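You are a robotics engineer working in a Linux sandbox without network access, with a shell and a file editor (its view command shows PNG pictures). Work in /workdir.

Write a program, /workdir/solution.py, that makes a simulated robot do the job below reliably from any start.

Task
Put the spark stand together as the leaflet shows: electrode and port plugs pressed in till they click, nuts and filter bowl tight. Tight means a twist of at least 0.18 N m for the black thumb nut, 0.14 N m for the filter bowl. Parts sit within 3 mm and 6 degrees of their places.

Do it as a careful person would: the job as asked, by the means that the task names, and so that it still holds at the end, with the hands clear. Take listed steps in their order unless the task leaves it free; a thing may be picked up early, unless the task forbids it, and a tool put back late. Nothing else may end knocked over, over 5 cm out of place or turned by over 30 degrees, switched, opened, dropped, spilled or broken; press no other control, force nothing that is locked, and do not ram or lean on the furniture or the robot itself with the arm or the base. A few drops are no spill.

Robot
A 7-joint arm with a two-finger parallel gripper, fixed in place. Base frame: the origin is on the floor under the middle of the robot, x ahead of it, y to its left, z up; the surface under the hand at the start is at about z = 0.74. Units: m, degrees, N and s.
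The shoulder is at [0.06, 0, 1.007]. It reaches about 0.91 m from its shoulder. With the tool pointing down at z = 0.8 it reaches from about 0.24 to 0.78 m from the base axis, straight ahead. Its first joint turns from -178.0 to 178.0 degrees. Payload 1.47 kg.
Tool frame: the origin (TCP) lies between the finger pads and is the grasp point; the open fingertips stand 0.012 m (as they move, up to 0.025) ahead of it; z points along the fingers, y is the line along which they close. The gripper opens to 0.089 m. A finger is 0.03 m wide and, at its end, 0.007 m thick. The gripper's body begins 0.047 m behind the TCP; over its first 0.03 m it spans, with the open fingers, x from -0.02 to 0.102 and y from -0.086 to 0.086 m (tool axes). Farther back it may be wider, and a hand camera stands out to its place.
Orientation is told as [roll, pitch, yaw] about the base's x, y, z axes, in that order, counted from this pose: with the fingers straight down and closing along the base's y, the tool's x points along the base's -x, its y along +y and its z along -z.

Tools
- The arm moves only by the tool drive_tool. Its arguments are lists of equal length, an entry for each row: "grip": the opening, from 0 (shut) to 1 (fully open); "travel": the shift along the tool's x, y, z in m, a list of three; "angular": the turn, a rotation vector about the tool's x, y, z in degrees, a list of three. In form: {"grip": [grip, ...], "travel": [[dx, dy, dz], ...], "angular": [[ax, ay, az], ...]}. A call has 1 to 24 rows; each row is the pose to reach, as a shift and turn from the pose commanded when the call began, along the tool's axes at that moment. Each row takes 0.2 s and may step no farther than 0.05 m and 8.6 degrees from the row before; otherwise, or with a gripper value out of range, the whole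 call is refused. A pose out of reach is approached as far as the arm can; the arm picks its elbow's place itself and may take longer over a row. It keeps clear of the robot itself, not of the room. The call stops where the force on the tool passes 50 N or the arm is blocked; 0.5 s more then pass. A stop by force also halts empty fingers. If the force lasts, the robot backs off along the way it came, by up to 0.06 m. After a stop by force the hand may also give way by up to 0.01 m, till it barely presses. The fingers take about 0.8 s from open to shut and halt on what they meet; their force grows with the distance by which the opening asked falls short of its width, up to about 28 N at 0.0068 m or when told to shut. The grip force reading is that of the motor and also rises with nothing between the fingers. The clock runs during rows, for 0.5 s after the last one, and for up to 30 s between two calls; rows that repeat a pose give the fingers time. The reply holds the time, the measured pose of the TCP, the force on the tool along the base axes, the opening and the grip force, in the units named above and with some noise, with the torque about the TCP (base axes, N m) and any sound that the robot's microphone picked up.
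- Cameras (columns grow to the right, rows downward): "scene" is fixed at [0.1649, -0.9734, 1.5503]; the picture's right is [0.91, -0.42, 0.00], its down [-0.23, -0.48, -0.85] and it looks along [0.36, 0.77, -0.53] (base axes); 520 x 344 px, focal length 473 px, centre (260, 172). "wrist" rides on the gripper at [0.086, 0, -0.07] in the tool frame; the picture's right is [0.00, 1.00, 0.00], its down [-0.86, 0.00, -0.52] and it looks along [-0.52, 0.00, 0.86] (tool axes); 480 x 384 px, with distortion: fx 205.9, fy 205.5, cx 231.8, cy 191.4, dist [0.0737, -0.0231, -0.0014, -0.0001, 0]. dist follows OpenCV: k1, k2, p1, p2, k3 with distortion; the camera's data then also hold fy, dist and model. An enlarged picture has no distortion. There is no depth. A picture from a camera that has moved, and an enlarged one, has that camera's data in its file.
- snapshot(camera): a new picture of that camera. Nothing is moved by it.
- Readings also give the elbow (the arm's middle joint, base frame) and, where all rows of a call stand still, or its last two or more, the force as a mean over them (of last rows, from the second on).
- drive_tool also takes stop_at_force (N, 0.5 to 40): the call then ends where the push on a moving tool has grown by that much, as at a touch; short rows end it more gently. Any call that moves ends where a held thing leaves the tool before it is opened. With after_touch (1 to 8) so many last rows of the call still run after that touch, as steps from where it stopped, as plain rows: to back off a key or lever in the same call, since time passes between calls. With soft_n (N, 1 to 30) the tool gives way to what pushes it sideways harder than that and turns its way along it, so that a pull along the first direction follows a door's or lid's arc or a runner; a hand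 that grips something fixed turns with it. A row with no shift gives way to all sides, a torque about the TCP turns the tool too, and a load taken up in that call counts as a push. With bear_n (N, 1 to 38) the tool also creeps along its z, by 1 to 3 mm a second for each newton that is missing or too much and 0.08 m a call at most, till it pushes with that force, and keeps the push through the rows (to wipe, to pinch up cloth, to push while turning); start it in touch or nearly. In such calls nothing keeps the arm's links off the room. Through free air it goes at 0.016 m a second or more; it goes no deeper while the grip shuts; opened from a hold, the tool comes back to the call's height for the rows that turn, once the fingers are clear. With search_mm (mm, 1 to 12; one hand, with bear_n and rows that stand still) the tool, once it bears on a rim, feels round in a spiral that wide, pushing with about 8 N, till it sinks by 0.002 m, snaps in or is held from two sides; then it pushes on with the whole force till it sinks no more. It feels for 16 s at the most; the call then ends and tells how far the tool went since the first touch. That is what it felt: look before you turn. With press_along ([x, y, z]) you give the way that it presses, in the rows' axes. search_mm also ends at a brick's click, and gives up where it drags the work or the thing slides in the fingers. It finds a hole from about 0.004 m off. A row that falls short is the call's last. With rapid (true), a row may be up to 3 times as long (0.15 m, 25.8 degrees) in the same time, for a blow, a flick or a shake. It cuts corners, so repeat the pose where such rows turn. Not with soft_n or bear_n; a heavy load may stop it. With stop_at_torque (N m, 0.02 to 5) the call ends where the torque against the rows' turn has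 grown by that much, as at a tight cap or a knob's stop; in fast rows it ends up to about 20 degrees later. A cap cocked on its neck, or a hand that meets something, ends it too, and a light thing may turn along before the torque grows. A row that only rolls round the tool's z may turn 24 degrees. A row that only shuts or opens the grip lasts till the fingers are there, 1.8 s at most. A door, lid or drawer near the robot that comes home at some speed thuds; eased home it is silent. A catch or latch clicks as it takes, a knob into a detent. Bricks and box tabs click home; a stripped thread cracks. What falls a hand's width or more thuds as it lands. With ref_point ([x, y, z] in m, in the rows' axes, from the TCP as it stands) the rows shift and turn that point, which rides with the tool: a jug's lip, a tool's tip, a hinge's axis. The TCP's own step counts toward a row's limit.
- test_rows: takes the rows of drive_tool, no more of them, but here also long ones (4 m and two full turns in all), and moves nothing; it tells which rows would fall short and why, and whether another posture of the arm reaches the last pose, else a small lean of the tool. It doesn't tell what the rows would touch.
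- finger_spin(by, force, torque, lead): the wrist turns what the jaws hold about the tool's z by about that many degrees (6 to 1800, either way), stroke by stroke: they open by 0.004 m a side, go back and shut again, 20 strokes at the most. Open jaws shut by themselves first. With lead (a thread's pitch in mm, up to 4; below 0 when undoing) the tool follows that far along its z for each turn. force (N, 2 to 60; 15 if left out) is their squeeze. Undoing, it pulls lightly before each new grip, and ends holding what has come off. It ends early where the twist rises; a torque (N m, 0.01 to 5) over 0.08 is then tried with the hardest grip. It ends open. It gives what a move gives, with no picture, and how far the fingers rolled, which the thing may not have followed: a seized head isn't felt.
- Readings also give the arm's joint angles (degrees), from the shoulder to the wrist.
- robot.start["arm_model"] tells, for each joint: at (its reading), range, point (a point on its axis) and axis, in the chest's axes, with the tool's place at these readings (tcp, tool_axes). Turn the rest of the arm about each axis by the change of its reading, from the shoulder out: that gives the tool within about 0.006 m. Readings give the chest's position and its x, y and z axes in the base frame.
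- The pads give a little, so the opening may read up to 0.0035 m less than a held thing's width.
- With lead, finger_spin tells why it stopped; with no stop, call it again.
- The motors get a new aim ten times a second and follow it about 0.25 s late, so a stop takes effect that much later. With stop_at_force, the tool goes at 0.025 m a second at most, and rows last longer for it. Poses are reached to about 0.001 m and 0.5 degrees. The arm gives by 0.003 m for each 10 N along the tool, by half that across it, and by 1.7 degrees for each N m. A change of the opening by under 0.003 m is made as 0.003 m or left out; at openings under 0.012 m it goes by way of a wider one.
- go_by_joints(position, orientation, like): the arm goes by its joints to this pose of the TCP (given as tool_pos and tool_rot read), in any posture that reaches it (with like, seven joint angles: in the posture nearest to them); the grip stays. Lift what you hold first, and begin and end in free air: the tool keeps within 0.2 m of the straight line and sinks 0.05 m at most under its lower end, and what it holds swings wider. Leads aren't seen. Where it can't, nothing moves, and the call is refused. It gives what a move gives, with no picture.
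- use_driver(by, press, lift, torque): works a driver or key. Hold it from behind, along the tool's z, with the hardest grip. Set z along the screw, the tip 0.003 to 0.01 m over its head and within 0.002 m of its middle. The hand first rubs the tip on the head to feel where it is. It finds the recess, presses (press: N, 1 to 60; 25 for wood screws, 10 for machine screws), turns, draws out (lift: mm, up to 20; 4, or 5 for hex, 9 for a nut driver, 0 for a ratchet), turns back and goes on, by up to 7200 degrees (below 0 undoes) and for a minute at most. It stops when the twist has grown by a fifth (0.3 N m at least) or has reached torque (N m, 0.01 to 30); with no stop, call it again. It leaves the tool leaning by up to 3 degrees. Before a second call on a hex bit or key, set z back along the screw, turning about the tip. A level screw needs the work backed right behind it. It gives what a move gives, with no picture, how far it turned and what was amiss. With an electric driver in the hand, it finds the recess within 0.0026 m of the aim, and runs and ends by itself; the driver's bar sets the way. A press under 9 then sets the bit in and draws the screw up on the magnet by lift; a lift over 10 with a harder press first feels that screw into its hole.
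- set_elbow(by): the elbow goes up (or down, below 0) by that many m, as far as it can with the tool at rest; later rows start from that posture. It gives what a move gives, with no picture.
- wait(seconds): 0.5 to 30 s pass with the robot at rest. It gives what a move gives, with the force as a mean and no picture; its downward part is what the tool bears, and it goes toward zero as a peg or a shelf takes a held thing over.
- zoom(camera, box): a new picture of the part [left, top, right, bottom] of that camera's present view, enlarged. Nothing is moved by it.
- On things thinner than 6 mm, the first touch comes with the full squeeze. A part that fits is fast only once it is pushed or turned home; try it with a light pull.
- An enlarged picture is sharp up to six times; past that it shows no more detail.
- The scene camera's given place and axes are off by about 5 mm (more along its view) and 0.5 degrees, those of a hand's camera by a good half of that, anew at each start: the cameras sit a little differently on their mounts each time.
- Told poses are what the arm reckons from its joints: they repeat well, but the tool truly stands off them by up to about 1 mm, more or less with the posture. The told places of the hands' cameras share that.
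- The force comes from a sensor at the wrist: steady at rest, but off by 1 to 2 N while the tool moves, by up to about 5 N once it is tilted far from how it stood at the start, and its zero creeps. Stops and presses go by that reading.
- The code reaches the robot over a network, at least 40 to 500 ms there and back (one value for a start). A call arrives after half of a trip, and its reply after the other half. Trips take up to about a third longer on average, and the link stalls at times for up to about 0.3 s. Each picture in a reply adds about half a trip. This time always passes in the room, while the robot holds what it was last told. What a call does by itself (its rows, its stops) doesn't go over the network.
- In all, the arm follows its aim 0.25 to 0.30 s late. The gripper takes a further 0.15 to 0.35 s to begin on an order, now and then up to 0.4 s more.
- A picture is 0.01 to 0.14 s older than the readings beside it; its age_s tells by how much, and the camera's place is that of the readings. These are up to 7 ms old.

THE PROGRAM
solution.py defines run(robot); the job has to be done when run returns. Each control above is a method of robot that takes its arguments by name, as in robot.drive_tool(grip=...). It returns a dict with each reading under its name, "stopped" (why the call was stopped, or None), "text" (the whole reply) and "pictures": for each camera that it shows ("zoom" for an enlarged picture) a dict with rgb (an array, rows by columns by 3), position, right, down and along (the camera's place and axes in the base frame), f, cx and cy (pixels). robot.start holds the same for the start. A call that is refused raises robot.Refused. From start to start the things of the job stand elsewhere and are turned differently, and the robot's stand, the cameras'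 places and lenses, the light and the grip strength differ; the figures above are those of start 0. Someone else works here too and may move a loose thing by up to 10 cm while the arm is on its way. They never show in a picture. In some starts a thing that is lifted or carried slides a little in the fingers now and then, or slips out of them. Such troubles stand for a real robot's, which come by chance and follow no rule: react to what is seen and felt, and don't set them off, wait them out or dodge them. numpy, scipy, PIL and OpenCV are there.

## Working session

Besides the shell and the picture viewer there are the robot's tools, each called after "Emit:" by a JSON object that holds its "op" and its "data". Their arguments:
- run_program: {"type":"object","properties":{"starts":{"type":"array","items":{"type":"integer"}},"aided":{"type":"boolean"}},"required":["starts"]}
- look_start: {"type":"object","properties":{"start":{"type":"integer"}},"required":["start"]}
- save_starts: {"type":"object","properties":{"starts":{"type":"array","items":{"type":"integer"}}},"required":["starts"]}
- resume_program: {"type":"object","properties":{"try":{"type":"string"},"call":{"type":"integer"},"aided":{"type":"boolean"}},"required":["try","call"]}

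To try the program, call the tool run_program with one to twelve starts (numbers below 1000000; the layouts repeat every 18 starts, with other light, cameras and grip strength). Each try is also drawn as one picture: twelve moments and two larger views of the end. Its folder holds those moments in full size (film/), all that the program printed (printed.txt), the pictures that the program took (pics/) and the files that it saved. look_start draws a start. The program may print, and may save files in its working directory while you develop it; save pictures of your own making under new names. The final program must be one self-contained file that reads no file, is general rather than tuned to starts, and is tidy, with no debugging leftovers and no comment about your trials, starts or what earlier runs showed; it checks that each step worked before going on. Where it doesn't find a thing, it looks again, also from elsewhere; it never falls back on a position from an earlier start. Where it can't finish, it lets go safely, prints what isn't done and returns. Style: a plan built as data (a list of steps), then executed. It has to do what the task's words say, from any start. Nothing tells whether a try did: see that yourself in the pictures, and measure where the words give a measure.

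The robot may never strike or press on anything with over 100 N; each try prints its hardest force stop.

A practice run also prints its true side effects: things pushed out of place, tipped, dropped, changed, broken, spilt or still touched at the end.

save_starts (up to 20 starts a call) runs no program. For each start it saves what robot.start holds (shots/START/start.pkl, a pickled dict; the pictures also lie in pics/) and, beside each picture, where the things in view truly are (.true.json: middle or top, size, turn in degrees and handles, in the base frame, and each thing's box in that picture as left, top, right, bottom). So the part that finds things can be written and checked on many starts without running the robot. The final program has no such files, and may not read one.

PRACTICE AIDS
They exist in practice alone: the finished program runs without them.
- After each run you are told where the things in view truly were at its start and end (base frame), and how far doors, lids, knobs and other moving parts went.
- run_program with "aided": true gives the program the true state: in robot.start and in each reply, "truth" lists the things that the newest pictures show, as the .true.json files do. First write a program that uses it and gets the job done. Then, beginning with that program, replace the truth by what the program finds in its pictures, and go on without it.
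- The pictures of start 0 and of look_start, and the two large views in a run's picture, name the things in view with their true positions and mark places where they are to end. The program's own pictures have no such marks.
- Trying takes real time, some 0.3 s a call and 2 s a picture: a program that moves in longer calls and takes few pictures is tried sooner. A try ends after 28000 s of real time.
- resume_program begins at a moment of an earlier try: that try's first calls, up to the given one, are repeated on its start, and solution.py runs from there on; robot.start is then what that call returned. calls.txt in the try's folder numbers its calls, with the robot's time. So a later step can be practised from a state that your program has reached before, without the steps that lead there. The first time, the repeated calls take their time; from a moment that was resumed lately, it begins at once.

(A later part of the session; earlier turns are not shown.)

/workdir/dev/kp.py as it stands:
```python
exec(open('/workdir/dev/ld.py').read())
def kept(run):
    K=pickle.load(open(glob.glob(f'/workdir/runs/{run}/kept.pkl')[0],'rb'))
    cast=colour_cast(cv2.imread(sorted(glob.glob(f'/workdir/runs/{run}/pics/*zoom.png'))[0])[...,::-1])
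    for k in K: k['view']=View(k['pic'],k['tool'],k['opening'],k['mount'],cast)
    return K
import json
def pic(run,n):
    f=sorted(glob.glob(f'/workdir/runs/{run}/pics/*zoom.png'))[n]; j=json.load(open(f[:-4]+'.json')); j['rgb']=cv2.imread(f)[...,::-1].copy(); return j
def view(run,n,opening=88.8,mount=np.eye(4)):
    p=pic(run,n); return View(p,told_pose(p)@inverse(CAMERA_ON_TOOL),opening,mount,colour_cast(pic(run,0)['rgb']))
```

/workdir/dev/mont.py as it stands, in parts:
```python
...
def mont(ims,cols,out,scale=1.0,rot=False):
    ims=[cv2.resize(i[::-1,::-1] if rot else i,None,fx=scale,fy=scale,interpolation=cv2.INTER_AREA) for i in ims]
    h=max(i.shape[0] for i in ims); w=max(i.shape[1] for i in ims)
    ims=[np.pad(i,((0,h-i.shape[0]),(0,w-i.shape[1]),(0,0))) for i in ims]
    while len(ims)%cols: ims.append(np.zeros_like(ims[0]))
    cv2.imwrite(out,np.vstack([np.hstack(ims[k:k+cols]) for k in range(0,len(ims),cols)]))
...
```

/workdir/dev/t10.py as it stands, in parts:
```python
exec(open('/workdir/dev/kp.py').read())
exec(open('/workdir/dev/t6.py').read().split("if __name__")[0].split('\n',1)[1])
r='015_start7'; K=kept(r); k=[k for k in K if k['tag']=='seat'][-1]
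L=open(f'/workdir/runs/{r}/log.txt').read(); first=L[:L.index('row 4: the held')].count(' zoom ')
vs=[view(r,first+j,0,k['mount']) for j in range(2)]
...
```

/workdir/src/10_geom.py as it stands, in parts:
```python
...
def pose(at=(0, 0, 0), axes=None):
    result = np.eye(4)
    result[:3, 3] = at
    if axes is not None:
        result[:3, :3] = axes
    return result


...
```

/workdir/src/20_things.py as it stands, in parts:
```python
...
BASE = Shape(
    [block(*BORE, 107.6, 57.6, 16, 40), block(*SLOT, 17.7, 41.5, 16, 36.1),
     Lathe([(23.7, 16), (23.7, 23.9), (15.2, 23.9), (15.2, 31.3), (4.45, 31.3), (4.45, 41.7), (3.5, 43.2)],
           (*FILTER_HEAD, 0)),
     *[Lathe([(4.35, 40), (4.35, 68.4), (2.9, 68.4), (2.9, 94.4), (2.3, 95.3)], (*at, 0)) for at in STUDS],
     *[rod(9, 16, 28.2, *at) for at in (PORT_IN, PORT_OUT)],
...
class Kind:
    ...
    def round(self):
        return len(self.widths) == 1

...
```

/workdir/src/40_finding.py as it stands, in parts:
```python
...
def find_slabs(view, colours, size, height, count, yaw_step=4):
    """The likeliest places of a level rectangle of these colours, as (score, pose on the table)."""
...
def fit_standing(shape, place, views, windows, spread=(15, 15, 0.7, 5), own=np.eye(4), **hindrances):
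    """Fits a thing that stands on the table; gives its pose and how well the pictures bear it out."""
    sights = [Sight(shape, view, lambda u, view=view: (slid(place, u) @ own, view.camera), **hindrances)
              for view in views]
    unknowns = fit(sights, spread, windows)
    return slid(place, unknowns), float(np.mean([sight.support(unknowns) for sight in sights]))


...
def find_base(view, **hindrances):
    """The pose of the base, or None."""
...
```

Emit:
{"op": "run_program", "data": {"starts": [1,3,5,7,9,10,11,12,13,14], "aided": true}}

```text
start 1: the program ran to its end; ended at 1223 s after 434 calls; force stops 0; side effects: none; picture: runs/016_start1/film.png
truly, at the start (base frame, m): spark stand base middle [0.542, -0.135, 0.788], turned -164.0 degrees; ceramic insulator middle [0.591, 0.242, 0.767], turned -81.0 degrees; sealing ring middle [0.595, 0.14, 0.762], turned -83.0 degrees; copper chamber ring middle [0.678, 0.103, 0.762], turned 22.0 degrees; sample table plate middle [0.666, 0.193, 0.764], turned -83.0 degrees; window slide middle [0.59, -0.4, 0.771], turned -90.0 degrees; filter cartridge middle [0.646, -0.272, 0.768], turned -174.0 degrees; brass electrode middle [0.526, 0.127, 0.779], turned -83.0 degrees; black thumb nut middle [0.678, -0.355, 0.757], turned 159.0 degrees; black thumb nut middle [0.62, -0.349, 0.757], turned 144.0 degrees; filter bowl middle [0.548, -0.291, 0.771], turned -50.0 degrees; blue port plug middle [0.515, -0.362, 0.766], turned -90.0 degrees; red port plug middle [0.714, -0.248, 0.749], turned -108.0 degrees; plug stand middle [0.515, -0.362, 0.756], turned -90.0 degrees; plug stand middle [0.515, -0.417, 0.756], turned -90.0 degrees; argon line board middle [0.59, -0.35,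 0.75], turned -90.0 degrees
truly, at the end (base frame, m): spark stand base middle [0.542, -0.135, 0.788], turned -164.0 degrees; sealing ring middle [0.593, -0.129, 0.782], turned -143.0 degrees; copper chamber ring middle [0.594, -0.13, 0.797], turned -82.0 degrees; sample table plate middle [0.595, -0.129, 0.813], turned -164.0 degrees; window slide middle [0.518, -0.162, 0.779], turned 15.0 degrees; black thumb nut middle [0.633, -0.119, 0.824], turned 42.0 degrees; black thumb nut middle [0.556, -0.141, 0.824], turned -153.0 degrees; filter bowl middle [0.463, -0.18, 0.791], turned -4.0 degrees; blue port plug middle [0.499, -0.103, 0.772], turned -59.0 degrees; red port plug middle [0.442, -0.119, 0.772], turned 125.0 degrees; electrode rest middle [0.526, 0.126, 0.759], turned -83.0 degrees; argon line board middle [0.59, -0.35, 0.75], turned -90.0 degrees; spark chamber board middle [0.594, 0.185, 0.75], turned -83.0 degrees; spark stand leaflet middle [0.844, -0.115, 0.873], turned -91.0 degrees
black thumb nut: the black thumb nut slipped out

start 3: the program ran to its end; ended at 1217 s after 399 calls; force stops 0; side effects: none; picture: runs/016_start3/film.png
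truly, at the start (base frame, m): spark stand base middle [0.649, 0.077, 0.788], turned -88.0 degrees; ceramic insulator middle [0.516, 0.443, 0.754], turned -154.0 degrees; sealing ring middle [0.635, 0.275, 0.762], turned -90.0 degrees; copper chamber ring middle [0.634, 0.397, 0.762], turned 165.0 degrees; sample table plate middle [0.712, 0.32, 0.764], turned -90.0 degrees; window slide middle [0.64, -0.25, 0.771], turned -90.0 degrees; filter cartridge middle [0.558, -0.077, 0.751], turned -6.0 degrees; brass electrode middle [0.565, 0.27, 0.779], turned -90.0 degrees; black thumb nut middle [0.63, -0.14, 0.757], turned -32.0 degrees; black thumb nut middle [0.651, -0.204, 0.757], turned 106.0 degrees; filter bowl middle [0.565, -0.145, 0.776], turned -90.0 degrees; blue port plug middle [0.512, -0.066, 0.749], turned -12.0 degrees; red port plug middle [0.735, -0.295, 0.759], turned 34.0 degrees; electrode rest middle [0.565, 0.27, 0.759], turned -90.0 degrees; spark chamber board middle [0.64, 0.32, 0.75], turned -90.0 degrees
truly, at the end (base frame, m): spark stand base middle [0.649, 0.077, 0.788], turned -88.0 degrees; sealing ring middle [0.657, 0.13, 0.782], turned -59.0 degrees; copper chamber ring middle [0.657, 0.13, 0.797], turned 77.0 degrees; sample table plate middle [0.657, 0.13, 0.813], turned -89.0 degrees; window slide middle [0.67, 0.048, 0.779], turned 92.0 degrees; black thumb nut middle [0.656, 0.17, 0.824], turned -135.0 degrees; black thumb nut middle [0.658, 0.09, 0.824], turned -176.0 degrees; filter bowl middle [0.674, -0.01, 0.791], turned -70.0 degrees; blue port plug middle [0.608, 0.044, 0.772], turned 9.0 degrees; red port plug middle [0.61, -0.016, 0.772], turned 178.0 degrees; argon line board middle [0.64, -0.2, 0.75], turned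 -90.0 degrees; plug stand middle [0.565, -0.212, 0.756], turned -90.0 degrees; spark stand leaflet middle [0.891, -0.022, 0.873], turned -87.0 degrees; plug stand middle [0.565, -0.267, 0.756], turned -90.0 degrees; electrode rest middle [0.565, 0.27, 0.759], turned -90.0 degrees; spark chamber board middle [0.64, 0.32, 0.75], turned -90.0 degrees

start 5: the program ran to its end; ended at 1213 s after 441 calls; force stops 0; side effects: none; picture: runs/016_start5/film.png
truly, at the start (base frame, m): spark stand base middle [0.518, -0.026, 0.788], turned -172.0 degrees; ceramic insulator middle [0.443, 0.334, 0.755], turned -93.0 degrees; sealing ring middle [0.583, 0.199, 0.762], turned -93.0 degrees; copper chamber ring middle [0.691, 0.34, 0.76], turned -166.0 degrees; sample table plate middle [0.663, 0.24, 0.764], turned -93.0 degrees; window slide middle [0.579, -0.302, 0.771], turned -91.0 degrees; filter cartridge middle [0.594, -0.245, 0.768], turned -34.0 degrees; brass electrode middle [0.513, 0.198, 0.779], turned -93.0 degrees; black thumb nut middle [0.672, -0.151, 0.752], turned 14.0 degrees; black thumb nut middle [0.657, -0.304, 0.757], turned -91.0 degrees; filter bowl middle [0.586, -0.175, 0.771], turned 133.0 degrees; blue port plug middle [0.631, -0.256, 0.759], turned -178.0 degrees; red port plug middle [0.717, -0.261, 0.749], turned -15.0 degrees; plug stand middle [0.505, -0.263, 0.756], turned -91.0 degrees; electrode rest middle [0.513, 0.198, 0.759], turned -93.0 degrees; argon line board middle [0.58, -0.253, 0.75], turned -91.0 degrees
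truly, at the end (base frame, m): spark stand base middle [0.518, -0.026, 0.788], turned -172.0 degrees; ceramic insulator middle [0.571, -0.029, 0.779], turned -166.0 degrees; sealing ring middle [0.571, -0.029, 0.782], turned -114.0 degrees; copper chamber ring middle [0.571, -0.03, 0.797], turned 143.0 degrees; sample table plate middle [0.571, -0.029, 0.813], turned -173.0 degrees; window slide middle [0.579, -0.303, 0.771], turned -91.0 degrees; filter cartridge middle [0.594, -0.245, 0.768], turned -33.0 degrees; brass electrode middle [0.571, -0.029, 0.788], turned -129.0 degrees; black thumb nut middle [0.61, -0.023, 0.824], turned 103.0 degrees; black thumb nut middle [0.657, -0.304, 0.757], turned -91.0 degrees; filter bowl middle [0.586, -0.175, 0.771], turned 133.0 degrees; blue port plug middle [0.631, -0.256, 0.759], turned -178.0 degrees; red port plug middle [0.717, -0.261, 0.749], turned -15.0 degrees; spark stand leaflet middle [0.854, -0.025, 0.873], turned -93.0 degrees; electrode rest middle [0.513, 0.197, 0.759], turned -93.0 degrees; argon line board middle [0.58, -0.253, 0.75], turned -91.0 degrees
black thumb nut: the base is not where it was
black thumb nut: the base is not where it was
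black thumb nut: the arm was stopped on its way: stopped in row 18: the held thing left the tool; the commanded pose is now the measured one
black thumb nut: the black thumb nut does not sit right in its place
black thumb nut: the black thumb nut did not come tight
black thumb nut: the black thumb nut does not sit right in its place
black thumb nut: the black thumb nut does not sit right in its place
black thumb nut: the black thumb nut does not sit right in its place
black thumb nut: the black thumb nut does not sit right in its place
Not done: black thumb nut, black thumb nut, window slide, filter cartridge, filter bowl, blue port plug, red port plug

start 7: the program ran to its end; ended at 1100 s after 374 calls; force stops 0; side effects: none; picture: runs/016_start7/film.png
truly, at the start (base frame, m): spark stand base middle [0.585, 0.081, 0.788], turned 3.0 degrees; ceramic insulator middle [0.702, 0.385, 0.767], turned 141.0 degrees; sealing ring middle [0.591, 0.259, 0.762], turned -95.0 degrees; copper chamber ring middle [0.598, 0.37, 0.762], turned 131.0 degrees; sample table plate middle [0.671, 0.297, 0.764], turned -95.0 degrees; window slide middle [0.59, -0.25, 0.771], turned -90.0 degrees; filter cartridge middle [0.575, -0.181, 0.768], turned -104.0 degrees; brass electrode middle [0.521, 0.26, 0.779], turned -95.0 degrees; black thumb nut middle [0.621, -0.125, 0.757], turned 25.0 degrees; black thumb nut middle [0.613, -0.069, 0.747], turned -167.0 degrees; filter bowl middle [0.515, -0.145, 0.776], turned -90.0 degrees; blue port plug middle [0.654, -0.178, 0.759], turned -167.0 degrees; red port plug middle [0.63, -0.275, 0.759], turned -180.0 degrees; electrode rest middle [0.521, 0.26, 0.759], turned -95.0 degrees
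truly, at the end (base frame, m): spark stand base middle [0.585, 0.081, 0.788], turned 3.0 degrees; sealing ring middle [0.534, 0.088, 0.782], turned -99.0 degrees; copper chamber ring middle [0.533, 0.088, 0.797], turned 117.0 degrees; sample table plate middle [0.533, 0.088, 0.813], turned -178.0 degrees; window slide middle [0.614, 0.103, 0.779], turned 3.0 degrees; brass electrode middle [0.533, 0.088, 0.788], turned -107.0 degrees; black thumb nut middle [0.573, 0.09, 0.824], turned 36.0 degrees; black thumb nut middle [0.493, 0.086, 0.824], turned 148.0 degrees; filter bowl middle [0.672, 0.107, 0.791], turned -69.0 degrees; blue port plug middle [0.619, 0.041, 0.772], turned -97.0 degrees; red port plug middle [0.679, 0.044, 0.772], turned -83.0 degrees; spark stand leaflet middle [0.848, 0.062, 0.873], turned -88.0 degrees; argon line board middle [0.59, -0.2, 0.75], turned -90.0 degrees; electrode rest middle [0.521, 0.259, 0.759], turned -95.0 degrees; spark chamber board middle [0.6, 0.303, 0.75], turned -95.0 degrees; plug stand middle [0.515, -0.212, 0.756], turned -90.0 degrees

start 9: the program ran to its end; ended at 1183 s after 415 calls; force stops 0; side effects: none; picture: runs/016_start9/film.png
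truly, at the start (base frame, m): spark stand base middle [0.653, 0.073, 0.788], turned -95.0 degrees; ceramic insulator middle [0.502, 0.426, 0.754], turned 56.0 degrees; sealing ring middle [0.635, 0.275, 0.762], turned -90.0 degrees; copper chamber ring middle [0.68, 0.422, 0.76], turned -116.0 degrees; sample table plate middle [0.712, 0.32, 0.764], turned -90.0 degrees; window slide middle [0.64, -0.25, 0.771], turned -90.0 degrees; filter cartridge middle [0.671, -0.189, 0.768], turned -15.0 degrees; brass electrode middle [0.565, 0.27, 0.779], turned -90.0 degrees; black thumb nut middle [0.59, -0.095, 0.75], turned -97.0 degrees; black thumb nut middle [0.694, -0.097, 0.752], turned -14.0 degrees; filter bowl middle [0.552, -0.152, 0.771], turned 84.0 degrees; blue port plug middle [0.644, -0.112, 0.759], turned 93.0 degrees; red port plug middle [0.562, -0.318, 0.749], turned -62.0 degrees; plug stand middle [0.565, -0.212, 0.756], turned -90.0 degrees; plug stand middle [0.565, -0.267, 0.756], turned -90.0 degrees; argon line board middle [0.64, -0.2, 0.75], turned -90.0 degrees
truly, at the end (base frame, m): spark stand base middle [0.653, 0.073, 0.788], turned -95.0 degrees; copper chamber ring middle [0.667, 0.123, 0.797], turned -90.0 degrees; sample table plate middle [0.667, 0.124, 0.813], turned 84.0 degrees; window slide middle [0.671, 0.042, 0.779], turned 85.0 degrees; brass electrode middle [0.667, 0.124, 0.788], turned -66.0 degrees; black thumb nut middle [0.671, 0.164, 0.824], turned -158.0 degrees; black thumb nut middle [0.664, 0.084, 0.824], turned -102.0 degrees; filter bowl middle [0.668, -0.017, 0.791], turned 77.0 degrees; blue port plug middle [0.609, 0.044, 0.772], turned -159.0 degrees; red port plug middle [0.604, -0.015, 0.772],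 turned 52.0 degrees; plug stand middle [0.565, -0.212, 0.756], turned -90.0 degrees; argon line board middle [0.64, -0.2, 0.75], turned -90.0 degrees; spark stand leaflet middle [0.894, 0.011, 0.873], turned -91.0 degrees; plug stand middle [0.565, -0.267, 0.756], turned -90.0 degrees; electrode rest middle [0.565, 0.27, 0.759], turned -90.0 degrees; spark chamber board middle [0.64, 0.32, 0.75], turned -90.0 degrees

start 10: the program ran to its end; ended at 1209 s after 397 calls; force stops 0; side effects: none; picture: runs/016_start10/film.png
truly, at the start (base frame, m): spark stand base middle [0.527, -0.045, 0.788], turned -1.0 degrees; ceramic insulator middle [0.487, 0.242, 0.767], turned 80.0 degrees; sealing ring middle [0.601, 0.141, 0.762], turned -81.0 degrees; copper chamber ring middle [0.563, 0.275, 0.762], turned -64.0 degrees; sample table plate middle [0.669, 0.198, 0.764], turned -81.0 degrees; window slide middle [0.59, -0.4, 0.771], turned -90.0 degrees; filter cartridge middle [0.612, -0.323, 0.768], turned -90.0 degrees; brass electrode middle [0.532, 0.125, 0.779], turned -81.0 degrees; black thumb nut middle [0.624, -0.248, 0.752], turned -128.0 degrees; black thumb nut middle [0.591, -0.365, 0.757], turned 91.0 degrees; filter bowl middle [0.491, -0.209, 0.761], turned 21.0 degrees; blue port plug middle [0.666, -0.314, 0.759], turned 72.0 degrees; red port plug middle [0.589, -0.44, 0.759], turned 27.0 degrees; plug stand middle [0.515, -0.362, 0.756], turned -90.0 degrees; plug stand middle [0.515, -0.417, 0.756], turned -90.0 degrees
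truly, at the end (base frame, m): spark stand base middle [0.527, -0.045, 0.788], turned -1.0 degrees; sealing ring middle [0.476, -0.034, 0.782], turned -96.0 degrees; sample table plate middle [0.476, -0.034, 0.813], turned 178.0 degrees; window slide middle [0.557, -0.025, 0.779], turned -1.0 degrees; black thumb nut middle [0.435, -0.033, 0.824], turned -156.0 degrees; black thumb nut middle [0.515, -0.034, 0.824], turned -178.0 degrees; filter bowl middle [0.616, -0.024, 0.791], turned 50.0 degrees; blue port plug middle [0.558, -0.087, 0.772], turned -162.0 degrees; red port plug middle [0.618, -0.088, 0.772], turned -73.0 degrees; spark stand leaflet middle [0.853, -0.083, 0.873], turned -93.0 degrees; electrode rest middle [0.532, 0.125, 0.759], turned -81.0 degrees; argon line board middle [0.59, -0.35, 0.75], turned -90.0 degrees; spark chamber board middle [0.598, 0.186, 0.75], turned -81.0 degrees; plug stand middle [0.515, -0.362, 0.756], turned -90.0 degrees; plug stand middle [0.515, -0.417, 0.756], turned -90.0 degrees

start 11: the program ran to its end; ended at 1277 s after 421 calls; force stops 0; side effects: none; picture: runs/016_start11/film.png
truly, at the start (base frame, m): spark stand base middle [0.536, 0.036, 0.788], turned -175.0 degrees; ceramic insulator middle [0.449, 0.318, 0.755], turned -90.0 degrees; sealing ring middle [0.6, 0.206, 0.762], turned -85.0 degrees; copper chamber ring middle [0.577, 0.279, 0.762], turned 106.0 degrees; sample table plate middle [0.673, 0.258, 0.764], turned -85.0 degrees; window slide middle [0.59, -0.3, 0.771], turned -90.0 degrees; filter cartridge middle [0.568, -0.225, 0.768], turned -99.0 degrees; brass electrode middle [0.531, 0.195, 0.779], turned -85.0 degrees; black thumb nut middle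 [0.638, -0.169, 0.757], turned -25.0 degrees; black thumb nut middle [0.668, -0.3, 0.757], turned -90.0 degrees; filter bowl middle [0.679, -0.228, 0.771], turned -145.0 degrees; blue port plug middle [0.605, -0.219, 0.759], turned -69.0 degrees; red port plug middle [0.467, -0.338, 0.752], turned -134.0 degrees; plug stand middle [0.515, -0.262, 0.756], turned -90.0 degrees; plug stand middle [0.515, -0.317, 0.756], turned -90.0 degrees
truly, at the end (base frame, m): spark stand base middle [0.536, 0.036, 0.788], turned -175.0 degrees; sealing ring middle [0.589, 0.03, 0.782], turned -95.0 degrees; sample table plate middle [0.59, 0.031, 0.813], turned -175.0 degrees; window slide middle [0.508, 0.013, 0.779], turned 5.0 degrees; black thumb nut middle [0.629, 0.035, 0.824], turned -72.0 degrees; black thumb nut middle [0.549, 0.027, 0.824], turned -16.0 degrees; filter bowl middle [0.451, 0.006, 0.791], turned -36.0 degrees; blue port plug middle [0.5, 0.075, 0.772], turned 167.0 degrees; red port plug middle [0.441, 0.069, 0.772], turned 47.0 degrees; electrode rest middle [0.531, 0.194, 0.759], turned -85.0 degrees; spark chamber board middle [0.601, 0.251, 0.75], turned -85.0 degrees; plug stand middle [0.515, -0.262, 0.756], turned -90.0 degrees; argon line board middle [0.59, -0.25, 0.75], turned -90.0 degrees; spark stand leaflet middle [0.845, 0.012, 0.873], turned -89.0 degrees; plug stand middle [0.515, -0.317, 0.756], turned -90.0 degrees
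ceramic insulator: the base does not look as it should

start 12: the program ran to its end; ended at 2151 s after 707 calls; force stops 0; side effects: none; picture: runs/016_start12/film.png
truly, at the start (base frame, m): spark stand base middle [0.556, -0.129, 0.788], turned -160.0 degrees; ceramic insulator middle [0.486, 0.15, 0.767], turned -2.0 degrees; sealing ring middle [0.583, 0.075, 0.762], turned -87.0 degrees; copper chamber ring middle [0.542, 0.203, 0.762], turned -161.0 degrees; sample table plate middle [0.657, 0.124, 0.764], turned -87.0 degrees; window slide middle [0.59, -0.45, 0.771], turned -90.0 degrees; filter cartridge middle [0.573, -0.337, 0.768], turned 16.0 degrees; brass electrode middle [0.513, 0.066, 0.779], turned -87.0 degrees; black thumb nut middle [0.631, -0.295, 0.75], turned -76.0 degrees; black thumb nut middle [0.665, -0.402, 0.757], turned 63.0 degrees; filter bowl middle [0.521, -0.306, 0.77], turned 37.0 degrees; blue port plug middle [0.559, -0.402, 0.759], turned -103.0 degrees; red port plug middle [0.431, -0.488, 0.749], turned -75.0 degrees; plug stand middle [0.515, -0.412, 0.756], turned -90.0 degrees; plug stand middle [0.515, -0.467, 0.756], turned -90.0 degrees; argon line board middle [0.59, -0.4, 0.75], turned -90.0 degrees
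truly, at the end (base frame, m): spark stand base middle [0.556, -0.129, 0.788], turned -160.0 degrees; sealing ring middle [0.608, -0.121, 0.782], turned 91.0 degrees; copper chamber ring middle [0.608, -0.12, 0.797], turned 160.0 degrees; sample table plate middle [0.609, -0.121, 0.813], turned -161.0 degrees; window slide middle [0.535, -0.159, 0.779], turned 20.0 degrees; black thumb nut middle [0.646, -0.107, 0.824], turned -124.0 degrees; black thumb nut middle [0.571, -0.135, 0.824], turned 85.0 degrees; filter bowl middle [0.481, -0.18, 0.791], turned 142.0 degrees; blue port plug middle [0.512, -0.101, 0.772], turned 107.0 degrees; red port plug middle [0.456, -0.122, 0.772], turned -81.0 degrees; electrode rest middle [0.513, 0.066, 0.759], turned -87.0 degrees; spark chamber board middle [0.586, 0.12, 0.75], turned -87.0 degrees; plug stand middle [0.515, -0.412, 0.756], turned -90.0 degrees; argon line board middle [0.59, -0.4, 0.75], turned -90.0 degrees; spark stand leaflet middle [0.839, -0.093, 0.873], turned -96.0 degrees; plug stand middle [0.515, -0.467, 0.756], turned -90.0 degrees
sealing ring: the fingers did not close on the sealing ring
sealing ring: the sealing ring is not to be seen
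sealing ring: the sealing ring is not to be seen
sealing ring: the sealing ring is not to be seen

start 13: the program ran to its end; ended at 1870 s after 733 calls; force stops 0; side effects: none; picture: runs/016_start13/film.png
truly, at the start (base frame, m): spark stand base middle [0.632, -0.024, 0.788], turned 177.0 degrees; ceramic insulator middle [0.642, 0.28, 0.767], turned 99.0 degrees; sealing ring middle [0.643, 0.189, 0.762], turned -92.0 degrees; copper chamber ring middle [0.715, 0.334, 0.76], turned -67.0 degrees; sample table plate middle [0.721, 0.231, 0.764], turned -92.0 degrees; window slide middle [0.64, -0.3, 0.771], turned -90.0 degrees; filter cartridge middle [0.68, -0.204, 0.768], turned 26.0 degrees; brass electrode middle [0.573, 0.186, 0.779], turned -92.0 degrees; black thumb nut middle [0.675, -0.145, 0.753], turned 152.0 degrees; black thumb nut middle [0.719, -0.267, 0.757], turned -139.0 degrees; filter bowl middle [0.587, -0.199, 0.771], turned 99.0 degrees; blue port plug middle [0.538, -0.195, 0.759], turned 160.0 degrees; red port plug middle [0.565, -0.317, 0.766], turned -90.0 degrees; plug stand middle [0.565, -0.262, 0.756], turned -90.0 degrees; electrode rest middle [0.573, 0.186, 0.759], turned -92.0 degrees; argon line board middle [0.64, -0.25, 0.75], turned -90.0 degrees
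truly, at the end (base frame, m): spark stand base middle [0.632, -0.024, 0.788], turned 177.0 degrees; sealing ring middle [0.684, -0.037, 0.782], turned -112.0 degrees; copper chamber ring middle [0.683, -0.036, 0.797], turned -132.0 degrees; sample table plate middle [0.684, -0.037, 0.813], turned 176.0 degrees; window slide middle [0.601, -0.043, 0.779], turned -3.0 degrees; black thumb nut middle [0.643, -0.035, 0.824], turned 13.0 degrees; black thumb nut middle [0.723, -0.039, 0.824], turned 101.0 degrees; filter bowl middle [0.543, -0.041, 0.791], turned -89.0 degrees; blue port plug middle [0.602, 0.02, 0.772], turned 112.0 degrees; red port plug middle [0.542, 0.023, 0.772], turned -108.0 degrees; electrode rest middle [0.572, 0.186, 0.759], turned -92.0 degrees; spark chamber board middle [0.649, 0.234, 0.75], turned -92.0 degrees; plug stand middle [0.565, -0.262, 0.756], turned -90.0 degrees; argon line board middle [0.64, -0.25, 0.75], turned -90.0 degrees; spark stand leaflet middle [0.892, 0.002, 0.873], turned -91.0 degrees; plug stand middle [0.565, -0.317, 0.756], turned -90.0 degrees
black thumb nut: the base is not where it was
black thumb nut: the base is not where it was
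black thumb nut: the base is not where it was
black thumb nut: the base is not where it was
black thumb nut: the base is not where it was
black thumb nut: the arm was stopped on its way: stopped in row 12: the held thing left the tool; the commanded pose is now the measured one

start 14: the program ran to its end; ended at 1280 s after 492 calls; force stops 0; side effects: none; picture: runs/016_start14/film.png
truly, at the start (base frame, m): spark stand base middle [0.517, 0.079, 0.788], turned 165.0 degrees; ceramic insulator middle [0.531, 0.318, 0.767], turned 86.0 degrees; sealing ring middle [0.589, 0.262, 0.762], turned -99.0 degrees; copper chamber ring middle [0.537, 0.389, 0.762], turned 58.0 degrees; sample table plate middle [0.672, 0.295, 0.764], turned -99.0 degrees; window slide middle [0.59, -0.25, 0.771], turned -90.0 degrees; filter cartridge middle [0.647, -0.068, 0.758], turned 122.0 degrees; brass electrode middle [0.519, 0.267, 0.779], turned -99.0 degrees; black thumb nut middle [0.649, -0.167, 0.757], turned -73.0 degrees; black thumb nut middle [0.673, -0.118, 0.757], turned 93.0 degrees; filter bowl middle [0.515, -0.145, 0.776], turned -90.0 degrees; blue port plug middle [0.606, -0.206, 0.759], turned -108.0 degrees; red port plug middle [0.711, -0.247, 0.752], turned 35.0 degrees; plug stand middle [0.515, -0.212, 0.756], turned -90.0 degrees; plug stand middle [0.515, -0.267, 0.756], turned -90.0 degrees; argon line board middle [0.59, -0.2, 0.75], turned -90.0 degrees
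truly, at the end (base frame, m): spark stand base middle [0.517, 0.079, 0.788], turned 165.0 degrees; sealing ring middle [0.564, 0.056, 0.782], turned -129.0 degrees; sample table plate middle [0.565, 0.056, 0.813], turned 164.0 degrees; window slide middle [0.483, 0.067, 0.779], turned 165.0 degrees; black thumb nut middle [0.526, 0.066, 0.824], turned 127.0 degrees; filter bowl middle [0.426, 0.08, 0.791], turned -70.0 degrees; blue port plug middle [0.497, 0.128, 0.772], turned 91.0 degrees; red port plug middle [0.439, 0.143, 0.772], turned 102.0 degrees; electrode rest middle [0.519, 0.267, 0.759], turned -99.0 degrees; spark chamber board middle [0.601, 0.306, 0.75], turned -99.0 degrees; plug stand middle [0.514, -0.212, 0.756], turned -90.0 degrees; argon line board middle [0.589, -0.2, 0.75], turned -90.0 degrees; spark stand leaflet middle [0.851, 0.059, 0.873], turned -89.0 degrees
black thumb nut: the black thumb nut slipped out
window slide: the arm was stopped on its way: stopped in row 4: the held thing left the tool; the commanded pose is now the measured one
blue port plug: the arm was stopped on its way: out of reach
blue port plug: the arm was stopped on its way: out of reach
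red port plug: the arm was stopped on its way: stopped in row 4: the held thing left the tool; the commanded pose is now the measured one
```

```bash
cd /workdir; cat > dev/st.sh <<'E'
# notes of the steps of a try that had a setback:  st.sh 016_start5 [width] [max]
grep '^#' /workdir/runs/$1/log.txt | sed -E 's/^# //; s/ +/ /g; s/\[ /[/g; s/ \]/]/g; s/the twist at the wrist rose to the torque asked for/tight/; s/; the commanded pose.*//; s/the arm was stopped on its way://; s/(recheck|miss) .*//' | grep . | tr '\n' ';' | sed 's/=====/\n/g' | grep -E "${4:-SETBACK}" | cut -c1-${2:-600} | head -${3:-12}
E
for s in 1 5 13 14; do echo "--$s"; sh dev/st.sh 016_start$s 520 6; done; echo; grep -c untwist runs/016_start*/log.txt | tr '\n' ' ' | sed 's/runs.016_start//g; s/.log.txt//g'; grep -h SLID runs/016*/log.txt | sed -E 's/ +/ /g'
```

```text
--1
 black thumb nut;found [620. -348.2 758.4] 0 0.85;move 0 [0, 2, 0];SETBACK the black thumb nut slipped out;
--5
 black thumb nut;found [672.9 -150.7 752.3] 53 0.79;move 45 [25, 5, 5];held [0.7 -0. 0.2] 0.59 [0.4 -0.1 1.1 -2.1] 0.89 ;base [0. -0.5 -0.] -0.13 0.0;SETBACK the base is not where it was;held [0.7 -0.1 0.2] 0.76 [0.4 -0.1 0.2 -2.2] 0.8 ;untwist [-1. -12. -0. 112. -0. 79. 0.];
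 black thumb nut;found [310.1 -88.7 753.5] 90 0.82;move 55 [27, 12, 6];held [-0.1 -0.1 -0.1] 0.81 [0.4 -0.1 -0.5 0.6] 0.84 ;base [0. 0. 0.] 0.0 0.0;SETBACK the base is not where it was;held [0.2 -0. -0.] 0.75 [1. -0. -0.9 0.4] 0.79 ;untwist [-3. -12. -0. 112. 0. 79. -0.];
 black thumb nut;found [369.9 -330.9 753.5] 90 0.82;move 62 [25, 5, 6];SETBACK  stopped in row 18: the held thing left the tool;
 black thumb nut;found [479. -187.4 752.9] 0 0.83;move 0 [6, 0, 0];held [-0. -0. -0.] 0.58 [0.1 -0. -0.3 -0.3] 0.6 ;base [0. 0.1 -0.] -0.02 0.8;left -3.1;seat [-0.2 -0.6 -2.3] 0.56;SETBACK the black thumb nut does not sit right in its place;
 black thumb nut;found [610.7 -22.1 820.2] 0 0.87;seat [-0. -0.4 -1.] 0.5;base [-0. 0.1 -0.] 0.01 0.75;spun -0.6 None 1090.0;spun 1.0 None 890.0;spun 1.9 None 910.0;spun 2.3 None 890.0;spun 4.5 None 900.0;spun 5.2 None 900.0;SETBACK the black thumb nut did not come tight;
 black thumb nut;found [610.4 -22.5 820.] 0 0.86;seat [0. -0.2 -2.1] 0.57;SETBACK the black thumb nut does not sit right in its place;
--13
 black thumb nut;found [675.9 -145.3 754.1] 62 0.81;move 55 [25, 3, 6];held [0.1 0.1 0.] 0.66 [-0.5 0.2 0.6 -2.9] 0.77 ;base [0. 0.4 0.] 0.09 0.0;SETBACK the base is not where it was;held [0.7 0. 0.1] 0.54 [-1.3 0.2 3.1 -2.6] 0.75 SLID;
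 black thumb nut;found [420.7 5.5 754.1] 90 0.81;move 62 [27, 4, 6];held [0. 0.2 -0.] 0.66 [0.8 0.2 -0.9 -0.1] 0.72 ;base [0. 0. 0.] 0.0 0.0;SETBACK the base is not where it was;held [0.1 0.1 -0.] 0.67 [1.4 0.2 -1.5 -0.4] 0.79 ;
 black thumb nut;found [430.6 -275.3 754.2] 90 0.8;move 62 [25, 5, 6];held [0.6 0.1 0.1] 0.55 [2.7 0.1 -1.8 9.4] 0.61 ;base [0. 0. 0.] 0.0 0.0;SETBACK the base is not where it was;held [0.2 0.1 0.1] 0.63 [0.7 0.2 -0.6 -2.1] 0.67 ;
 black thumb nut;found [439.8 263.3 754.5] 90 0.77;move 62 [25, 5, 6];held [0.5 0.2 0.1] 0.68 [0.5 0.2 0.1 -1.7] 0.73 ;base [0. 0. 0.] 0.0 0.0;SETBACK the base is not where it was;held [0.1 0.1 0.] 0.73 [0.4 0.1 -0.5 -1.6] 0.78 ;
 black thumb nut;found [440.7 -274.9 754.4] 90 0.79;move 62 [25, 5, 6];held [-0.2 0.1 -0.] 0.59 [2.3 0.1 -2.7 9.3] 0.6 ;base [0. 0. 0.] 0.0 0.0;SETBACK the base is not where it was;held [0. 0.1 -0.] 0.58 [-0.2 0.1 0.7 3.5] 0.65 ;
 black thumb nut;found [440.2 265.7 754.1] 90 0.78;move 62 [27, 5, 6];SETBACK  stopped in row 12: the held thing left the tool;
--14
 black thumb nut;found [672.5 -118.8 758.] 0 0.83;move 0 [0, 3, 0];SETBACK the black thumb nut slipped out;
 window slide;found [589.4 -250.8 771.3] 0 0.88;move 0 [0, 3, 1];SETBACK  stopped in row 4: the held thing left the tool;
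 blue port plug;found [605.6 -206.7 759.2] 90 0.91;move 62 [30, 28, 24];untwist [-21. -11. 0. 111. -0. 79. -2.];SETBACK  out of reach;
 blue port plug;found [605.5 -206.8 759.5] 90 0.87;move 62 [30, 26, 24];untwist [-18. -11. -4. 112. -1. 79. -2.];SETBACK  out of reach;
 red port plug;found [710.8 -247.9 752.8] 107 0.89;turn 110 [24, 4, 7];SETBACK  stopped in row 4: the held thing left the tool;

1:1 10:1 11:5 12:2 13:0 14:5 3:0 5:3 7:0 9:0 # held [0.7 0. 0.1] 0.54 [-1.3 0.2 3.1 -2.6] 0.75 SLID
# held [-0.6 0.1 -0. ] 0.32 [ 0.7 -0.4 4.3 -0.2] 0.84 SLID
# held [ 0.5 -0. 0.1] 0.72 [-1.9 -0. 3. 1.7] 0.95 SLID
# held [ 0.3 -0. -0.1] 0.19 [-0.3 -0.2 4.7 -0.5] 0.75 SLID
```

```bash
cd /workdir; sh dev/st.sh 016_start12 500 6 'seal'; c() { grep -v zoom | sed -E "s/'//g; s/, /,/g; s/ T\[[^]]*\]//; s/ drive//; s/out of reach,approached as far as the arm can//" | cut -c1-${1:-200}; }; grep -m1 -B6 -A3 SETBACK runs/016_start12/log.txt | c; echo; grep -m1 -B5 'out of reach$' runs/016_start14/log.txt | c 300; echo; grep -m1 -B4 'SETBACK' runs/016_start1/log.txt | c;  grep -m1 -B4 'SETBACK' runs/016_start14/log.txt | c; python3 - <<'E'
exec(open('/workdir/dev/kp.py').read())
r='016_start12'; L=open(f'/workdir/runs/{r}/log.txt').read(); n=L[:L.index('SETBACK')].count(' zoom ')
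ims=[pic(r,k)['rgb'][...,::-1] for k in range(n-1,n+5)]
r='016_start11'; ims+=[pic(r,k)['rgb'][...,::-1] for k in (0,3,4,5,6,7)]
mont([cv2.resize(i,(400,320)) for i in ims],3,'/workdir/pics/m.png')
E
```

```text
 sealing ring;found [583.1 74.7 763.6] 0 0.86;move 0 [0, 0, 0];SETBACK the fingers did not close on the sealing ring;
 sealing ring;SETBACK the sealing ring is not to be seen;
 sealing ring;SETBACK the sealing ring is not to be seen;
 sealing ring;untwist [-58. -6. -1. 107. -0. 79. -6.];SETBACK the sealing ring is not to be seen;
 sealing ring;found [352.3 62.6 743.3] 0 0.89;move 0 [0, 14, 0];held [0.1 -0.1 0.] 0.84 [0.2 -0.1 -0.2 0.3] 0.84 ;base [-0.2 -0.2 -0.1] -0.0 0.78;left 0.4;seat [0.1 0.6 0.3] 0.91;
# recheck [-0.14  0.07 -0.  ] 0.92
96 201.7 {n: 4,g: 68.0,d: [-0.0,-0.1,14.1],stop_at_force: 6} -> [583.1,74.5,785.2] [0.0,-0.2,-165.4] F[-0.1,0.2,0.2] o67.6 g0.1 q[2,26,6,114,-4,40,-3] 
97 202.9 {n: 3,g: 68.0,d: [0.0,0.0,0.0]} -> [583.1,74.5,785.3] [0.0,-0.2,-165.4] F[-0.12,0.2,0.21] o67.6 g0.0 q[2,26,6,114,-4,40,-3] 
98 205.2 {n: 2,g: 0.0,d: [0.0,0.0,0.0]} -> [583.5,74.5,785.1] [0.1,0.1,-165.5] F[-0.38,0.14,1.39] o33.6 g2.0 q[2,26,6,115,-4,39,-3] {stopped: stopped in row 2: the held thing left the tool; the comman
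99 207.7 {n: 2,g: 68.0,d: [0.0,0.0,0.0]} -> [583.8,74.6,787.7] [0.1,0.1,-165.5] F[-0.1,-0.03,0.18] o68.5 g0.0 q[2,26,6,115,-4,40,-3] 
# SETBACK the fingers did not close on the sealing ring
100 208.9 {n: 3,g: 68.0,d: [0.1,0.1,-30.0]} -> [583.6,74.8,815.3] [0.1,0.1,-165.5] F[-0.08,0.09,0.06] o68.5 g0.1 q[2,23,7,114,-4,43,-4] 
# ===== sealing ring
101 211.1 {n: 7,g: 68.0,d: [-53.8,-6.8,-14.2]} -> [529.6,67.7,829.9] [0.0,30.1,-172.6] F[-0.85,-0.18,0.51] o68.5 g0.0 q[15,6,-8,151,-8,-8,8] 

359 1037.7 {n: 3,g: 36.0,d: [-40.7,0.1,-80.3]} -> [616.1,-209.7,870.6] [0.2,-26.8,162.3] F[0.3,0.1,0.4] o35.9 g0.1 q[-23,69,15,25,-14,114,0] {: row 3 (row 3: the arm is stretched; short by 0.03 m and 0.0 degrees)}
360 1039.8 {n: 7,g: 36.0,d: [-242.3,-2.4,-101.0]} -> [453.5,-155.5,1070.2] [0.2,-26.9,162.3] F[0.4,0.1,0.1] o35.9 g0.1 q[-36,14,18,82,-5,112,0] 
361 1041.3 go_by {position: [0.454,-0.155,1.07],orientation: [0.0,0.0,161.14],like: [-21.466,-10.797,0.0,111.605,0.003,79.181,-2.621]} -> [454.4,-155.1,1069.7] [0.1,-0.2,161.0] F[0.0,0.1,0.7] o35.9 g0.0 q[-21,-11,0,111,0,79,-2] 
# untwist [-21. -11.   0. 111.  -0.  79.  -2.]
362 1044.5 {n: 16,g: 36.0,d: [177.5,-1.3,257.9]} -> [616.6,-209.5,850.9] [-0.1,-26.3,162.5] F[0.2,0.0,-0.2] o35.9 g0.1 q[-20,63,-1,38,0,106,-3] {: row 13 (row 13: the arm is stretched; short by 0.006 m and 2.0 degrees)}
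# SETBACK the arm was stopped on its way: out of reach

167 352.1 {n: 3,g: 46.0,d: [0.0,0.0,0.0]} -> [620.4,-348.5,778.4] [-0.1,-0.2,90.0] F[-0.43,-0.24,0.13] o46.5 g0.2 q[-10,55,-33,73,31,60,42] 
168 353.8 {n: 2,g: 0.0,d: [0.0,0.0,0.0]} -> [620.5,-348.4,778.4] [-0.1,-0.2,90.0] F[-0.38,-0.3,0.09] o27.7 g28.0 q[-10,55,-33,73,31,60,42] 
169 355.1 {n: 3,g: 0.0,d: [0.0,0.0,-22.0]} -> [619.8,-348.8,800.4] [-0.1,-0.2,90.0] F[-0.61,0.17,0.2] o0.0 g22.6 q[-10,53,-34,73,30,62,43] {stopped: stopped in row 3: the held thing left the tool; the
170 359.0 {n: 16,g: 0.0,d: [-230.3,-13.0,-71.3]} -> [632.6,-118.6,872.1] [0.0,0.1,165.9] F[-0.33,0.03,0.08] o0.0 g22.3 q[6,29,-21,96,12,57,-5] 
# SETBACK the black thumb nut slipped out
160 306.5 {n: 3,g: 46.0,d: [0.0,0.0,0.0]} -> [672.6,-118.6,778.1] [-0.1,0.1,104.9] F[-0.03,0.42,0.46] o45.5 g0.1 q[7,45,-24,87,21,52,52] 
161 308.1 {n: 2,g: 0.0,d: [0.0,0.0,0.0]} -> [672.5,-118.6,778.0] [0.0,0.0,104.9] F[-0.04,0.42,0.48] o27.4 g28.0 q[7,45,-24,87,21,52,52] 
162 309.3 {n: 3,g: 0.0,d: [0.0,0.0,-22.0]} -> [672.4,-119.1,800.1] [0.0,0.0,104.9] F[-0.19,0.13,0.67] o0.0 g21.9 q[9,44,-26,87,22,54,52] {stopped: stopped in row 3: the held thing left the tool; the c
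163 313.1 {n: 16,g: 0.0,d: [-176.4,25.0,-72.4]} -> [602.4,44.3,872.6] [0.1,0.1,-180.0] F[-0.27,-0.18,0.68] o0.0 g22.5 q[17,20,-13,108,6,53,1] 
# SETBACK the black thumb nut slipped out
```

View /workdir/pics/m.png

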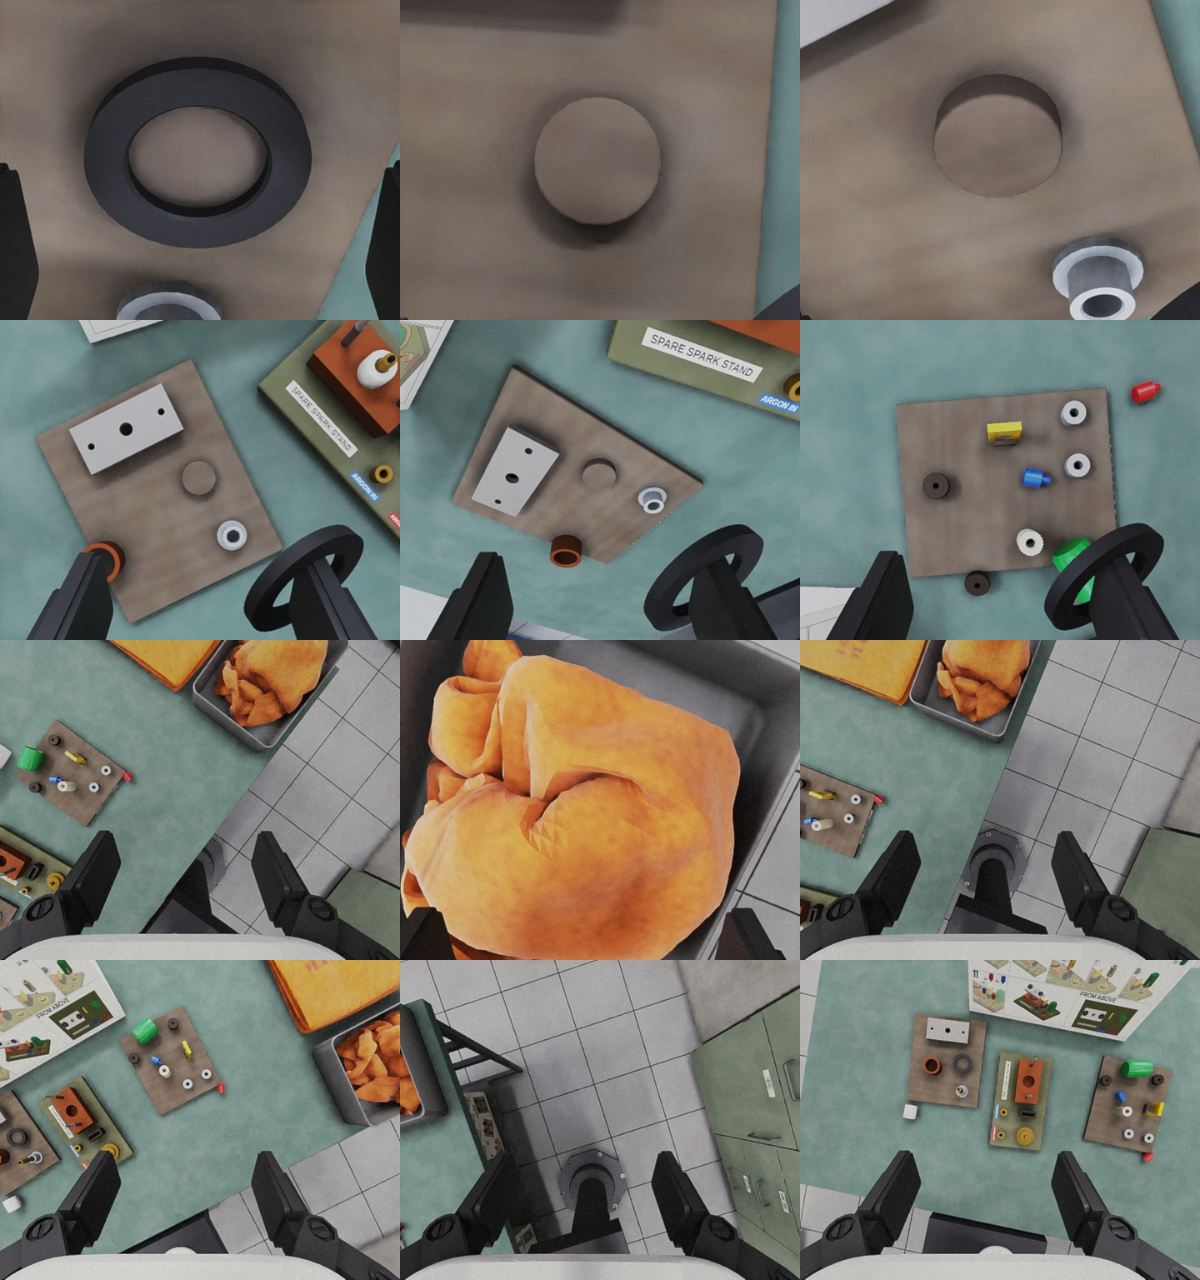

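```bash
cd /workdir; cat > dev/stat.py <<'E'
import re,glob,sys,numpy as np,collections
D=collections.defaultdict(lambda:collections.defaultdict(list))
for f in sum([glob.glob(f'/workdir/runs/{r}*/log.txt') for r in sys.argv[1:]],[]):
    for sec in open(f).read().split('# ===== ')[1:]:
        if 'SETBACK' in sec: continue
        k=sec.split('\n')[0].split()[-1]+sec[:1]
        num=lambda tag:[[float(x) for x in re.findall(r'-?\d+\.?\d*',l)] for l in re.findall(f'# {tag} (.*)',sec)]
        s=num('seat'); D[k]['seatz'].append(s[-1][2]); D[k]['seatS'].append(s[-1][3])
        if len(s)>1: D[k]['restz'].append(s[0][2]); D[k]['restS'].append(s[0][3])
        D[k]['baseS']+= [b[4] for b in num('base')]; D[k]['baseD']+=[np.hypot(*b[:2]) for b in num('base')]
        D[k]['found']+=[b[4] for b in num('found')]; D[k]['search'].append(len(num('searched')))
        D[k]['end'].append(([num('left')[-1]]+num('eased'))[-1][0] if num('left') else 0)
        if num('press'): D[k]['press'].append(num('press')[-1][0]); D[k]['touch'].append(num('touch')[0][0])
        if num('spun'): D[k]['spun'].append(num('spun')[-1][0]); D[k]['nspin'].append(len(num('spun')))
for k,d in D.items(): print(k,' '.join(f'{n}[{min(v):.2g},{np.median(v):.2g},{max(v):.2g}]' for n,v in d.items()))
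E
python3 dev/stat.py 016; python3 - <<'E'
exec(open('/workdir/dev/kp.py').read())
def note(*a): pass
for s,ns in ((11,(0,2,4,5,7)),(1,(0,1)),(12,(0,)),(13,(0,))):
  for n in ns:
    v=view(f'016_start{s}',n); sc,rough=find_slabs(v, ("olive", "copper", "brass"), (250, 140), 16, 1)[0]; so,r2=find_slabs(v, ("olive",), (250, 140), 16, 1)[0]
    b=find_base(v); print(s,n,round(sc,2),rough[:2,3],round(so,2),r2[:2,3],b is not None and round(fit_standing(BASE,b,[v],(3,2))[1],2))
E
```

```text
insulatorc seatz[-0.1,0.25,0.8] seatS[0.58,0.66,0.71] baseS[0.8,0.83,0.91] baseD[0.2,0.32,0.41] found[0.75,0.8,0.82] search[0,0,0] end[-0.4,0.2,0.6]
electrodeb seatz[-1.3,-0.25,0.5] seatS[0.72,0.83,0.86] restz[0.2,0.85,1.6] restS[0.79,0.85,0.89] baseS[0.8,0.86,0.9] baseD[0,0.22,0.42] found[0.78,0.82,0.84] search[0,0,0] end[-0.7,-0.05,0.4] press[20,27,27] touch[-1.6,-1.2,-0.4]
rings seatz[-0.2,0.3,0.7] seatS[0.8,0.91,0.94] baseS[0.76,0.81,0.9] baseD[0.14,0.29,0.58] found[0.8,0.87,0.89] search[0,0,0] end[-0.1,0.35,1.2]
ringc seatz[0.1,0.6,0.8] seatS[0.79,0.83,0.86] baseS[0.75,0.81,0.91] baseD[0.22,0.31,0.67] found[0.76,0.89,0.91] search[0,0,0] end[0,0.4,1]
plates seatz[-0.6,-0.05,0.2] seatS[0.78,0.85,0.91] baseS[0.86,0.91,0.94] baseD[0.1,0.3,0.57] found[0.8,0.89,0.91] search[0,0,0] end[-0.4,0.15,0.6]
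nutb seatz[-0.4,0,0.7] seatS[0.75,0.81,0.83] restz[5.6,6.2,7] restS[0.78,0.82,0.85] baseS[0.68,0.76,0.89] baseD[0,0.31,0.71] found[0.73,0.81,0.91] search[0,0,0] end[-0.5,0.7,1.4] spun[-8.6,-5.5,-1.6] nspin[3,3,3]
slidew seatz[-0.5,0.1,0.8] seatS[0.84,0.93,0.96] baseS[0.77,0.85,0.89] baseD[0.1,0.14,0.45] found[0.76,0.85,0.89] search[0,0,1] end[-0.2,0.1,18]
cartridgef seatz[0.1,0.3,1.3] seatS[0.69,0.73,0.76] baseS[0.67,0.84,0.86] baseD[0.1,0.22,0.71] found[0.79,0.81,0.9] search[0,0,0] end[-0.3,0.6,0.7]
bowlf seatz[0,0.4,0.8] seatS[0.66,0.76,0.8] restz[6.2,6.3,7] restS[0.69,0.73,0.77] baseS[0.53,0.76,0.86] baseD[0,0.31,0.64] found[0.78,0.86,0.94] search[0,0,0] end[0.2,0.9,1.4] spun[-5.5,-5.1,-2.8] nspin[1,1,2]
plugb seatz[0,0.4,0.6] seatS[0.81,0.91,0.95] restz[1.1,1.5,2] restS[0.85,0.93,0.94] baseS[0.69,0.79,0.88] baseD[0,0.29,0.78] found[0.83,0.91,0.93] search[0,0,0] end[-1.6,-0.5,1] press[12,20,33] touch[-0.5,-0.2,0.4]
plugr seatz[-0.1,0.4,0.8] seatS[0.9,0.94,0.95] restz[0.6,1.4,2.2] restS[0.71,0.89,0.94] baseS[0.6,0.79,0.9] baseD[0.1,0.36,1.3] found[0.82,0.9,0.93] search[0,0,1] end[-0.9,0,8.2] press[12,20,33] touch[-0.8,-0.2,0.4]
11 0 0.51 [ 316.7 -781.9] 0.3 [528.7  30.1] 0.17
11 2 0.03 [ 600.5 -280.3] 0.02 [ 600.5 -280.3] False
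11 4 0.61 [ 608.7 -659.9] 0.11 [-331.3 -455.9] False
11 5 0.66 [ 544.6 -733.6] 0.41 [540.6  38.4] False
11 7 0.78 [534.2  42.8] 0.51 [534.2  42.8] 0.75
1 0 0.81 [ 546.3 -129.8] 0.52 [ 546.3 -129.8] 0.74
1 1 0.81 [ 544.2 -127.6] 0.53 [ 544.2 -127.6] 0.76
12 0 0.75 [ 558.7 -130.7] 0.48 [ 558.7 -130.7] 0.7
13 0 0.8 [632.5 -24.6] 0.52 [632.5 -24.6] 0.77
```

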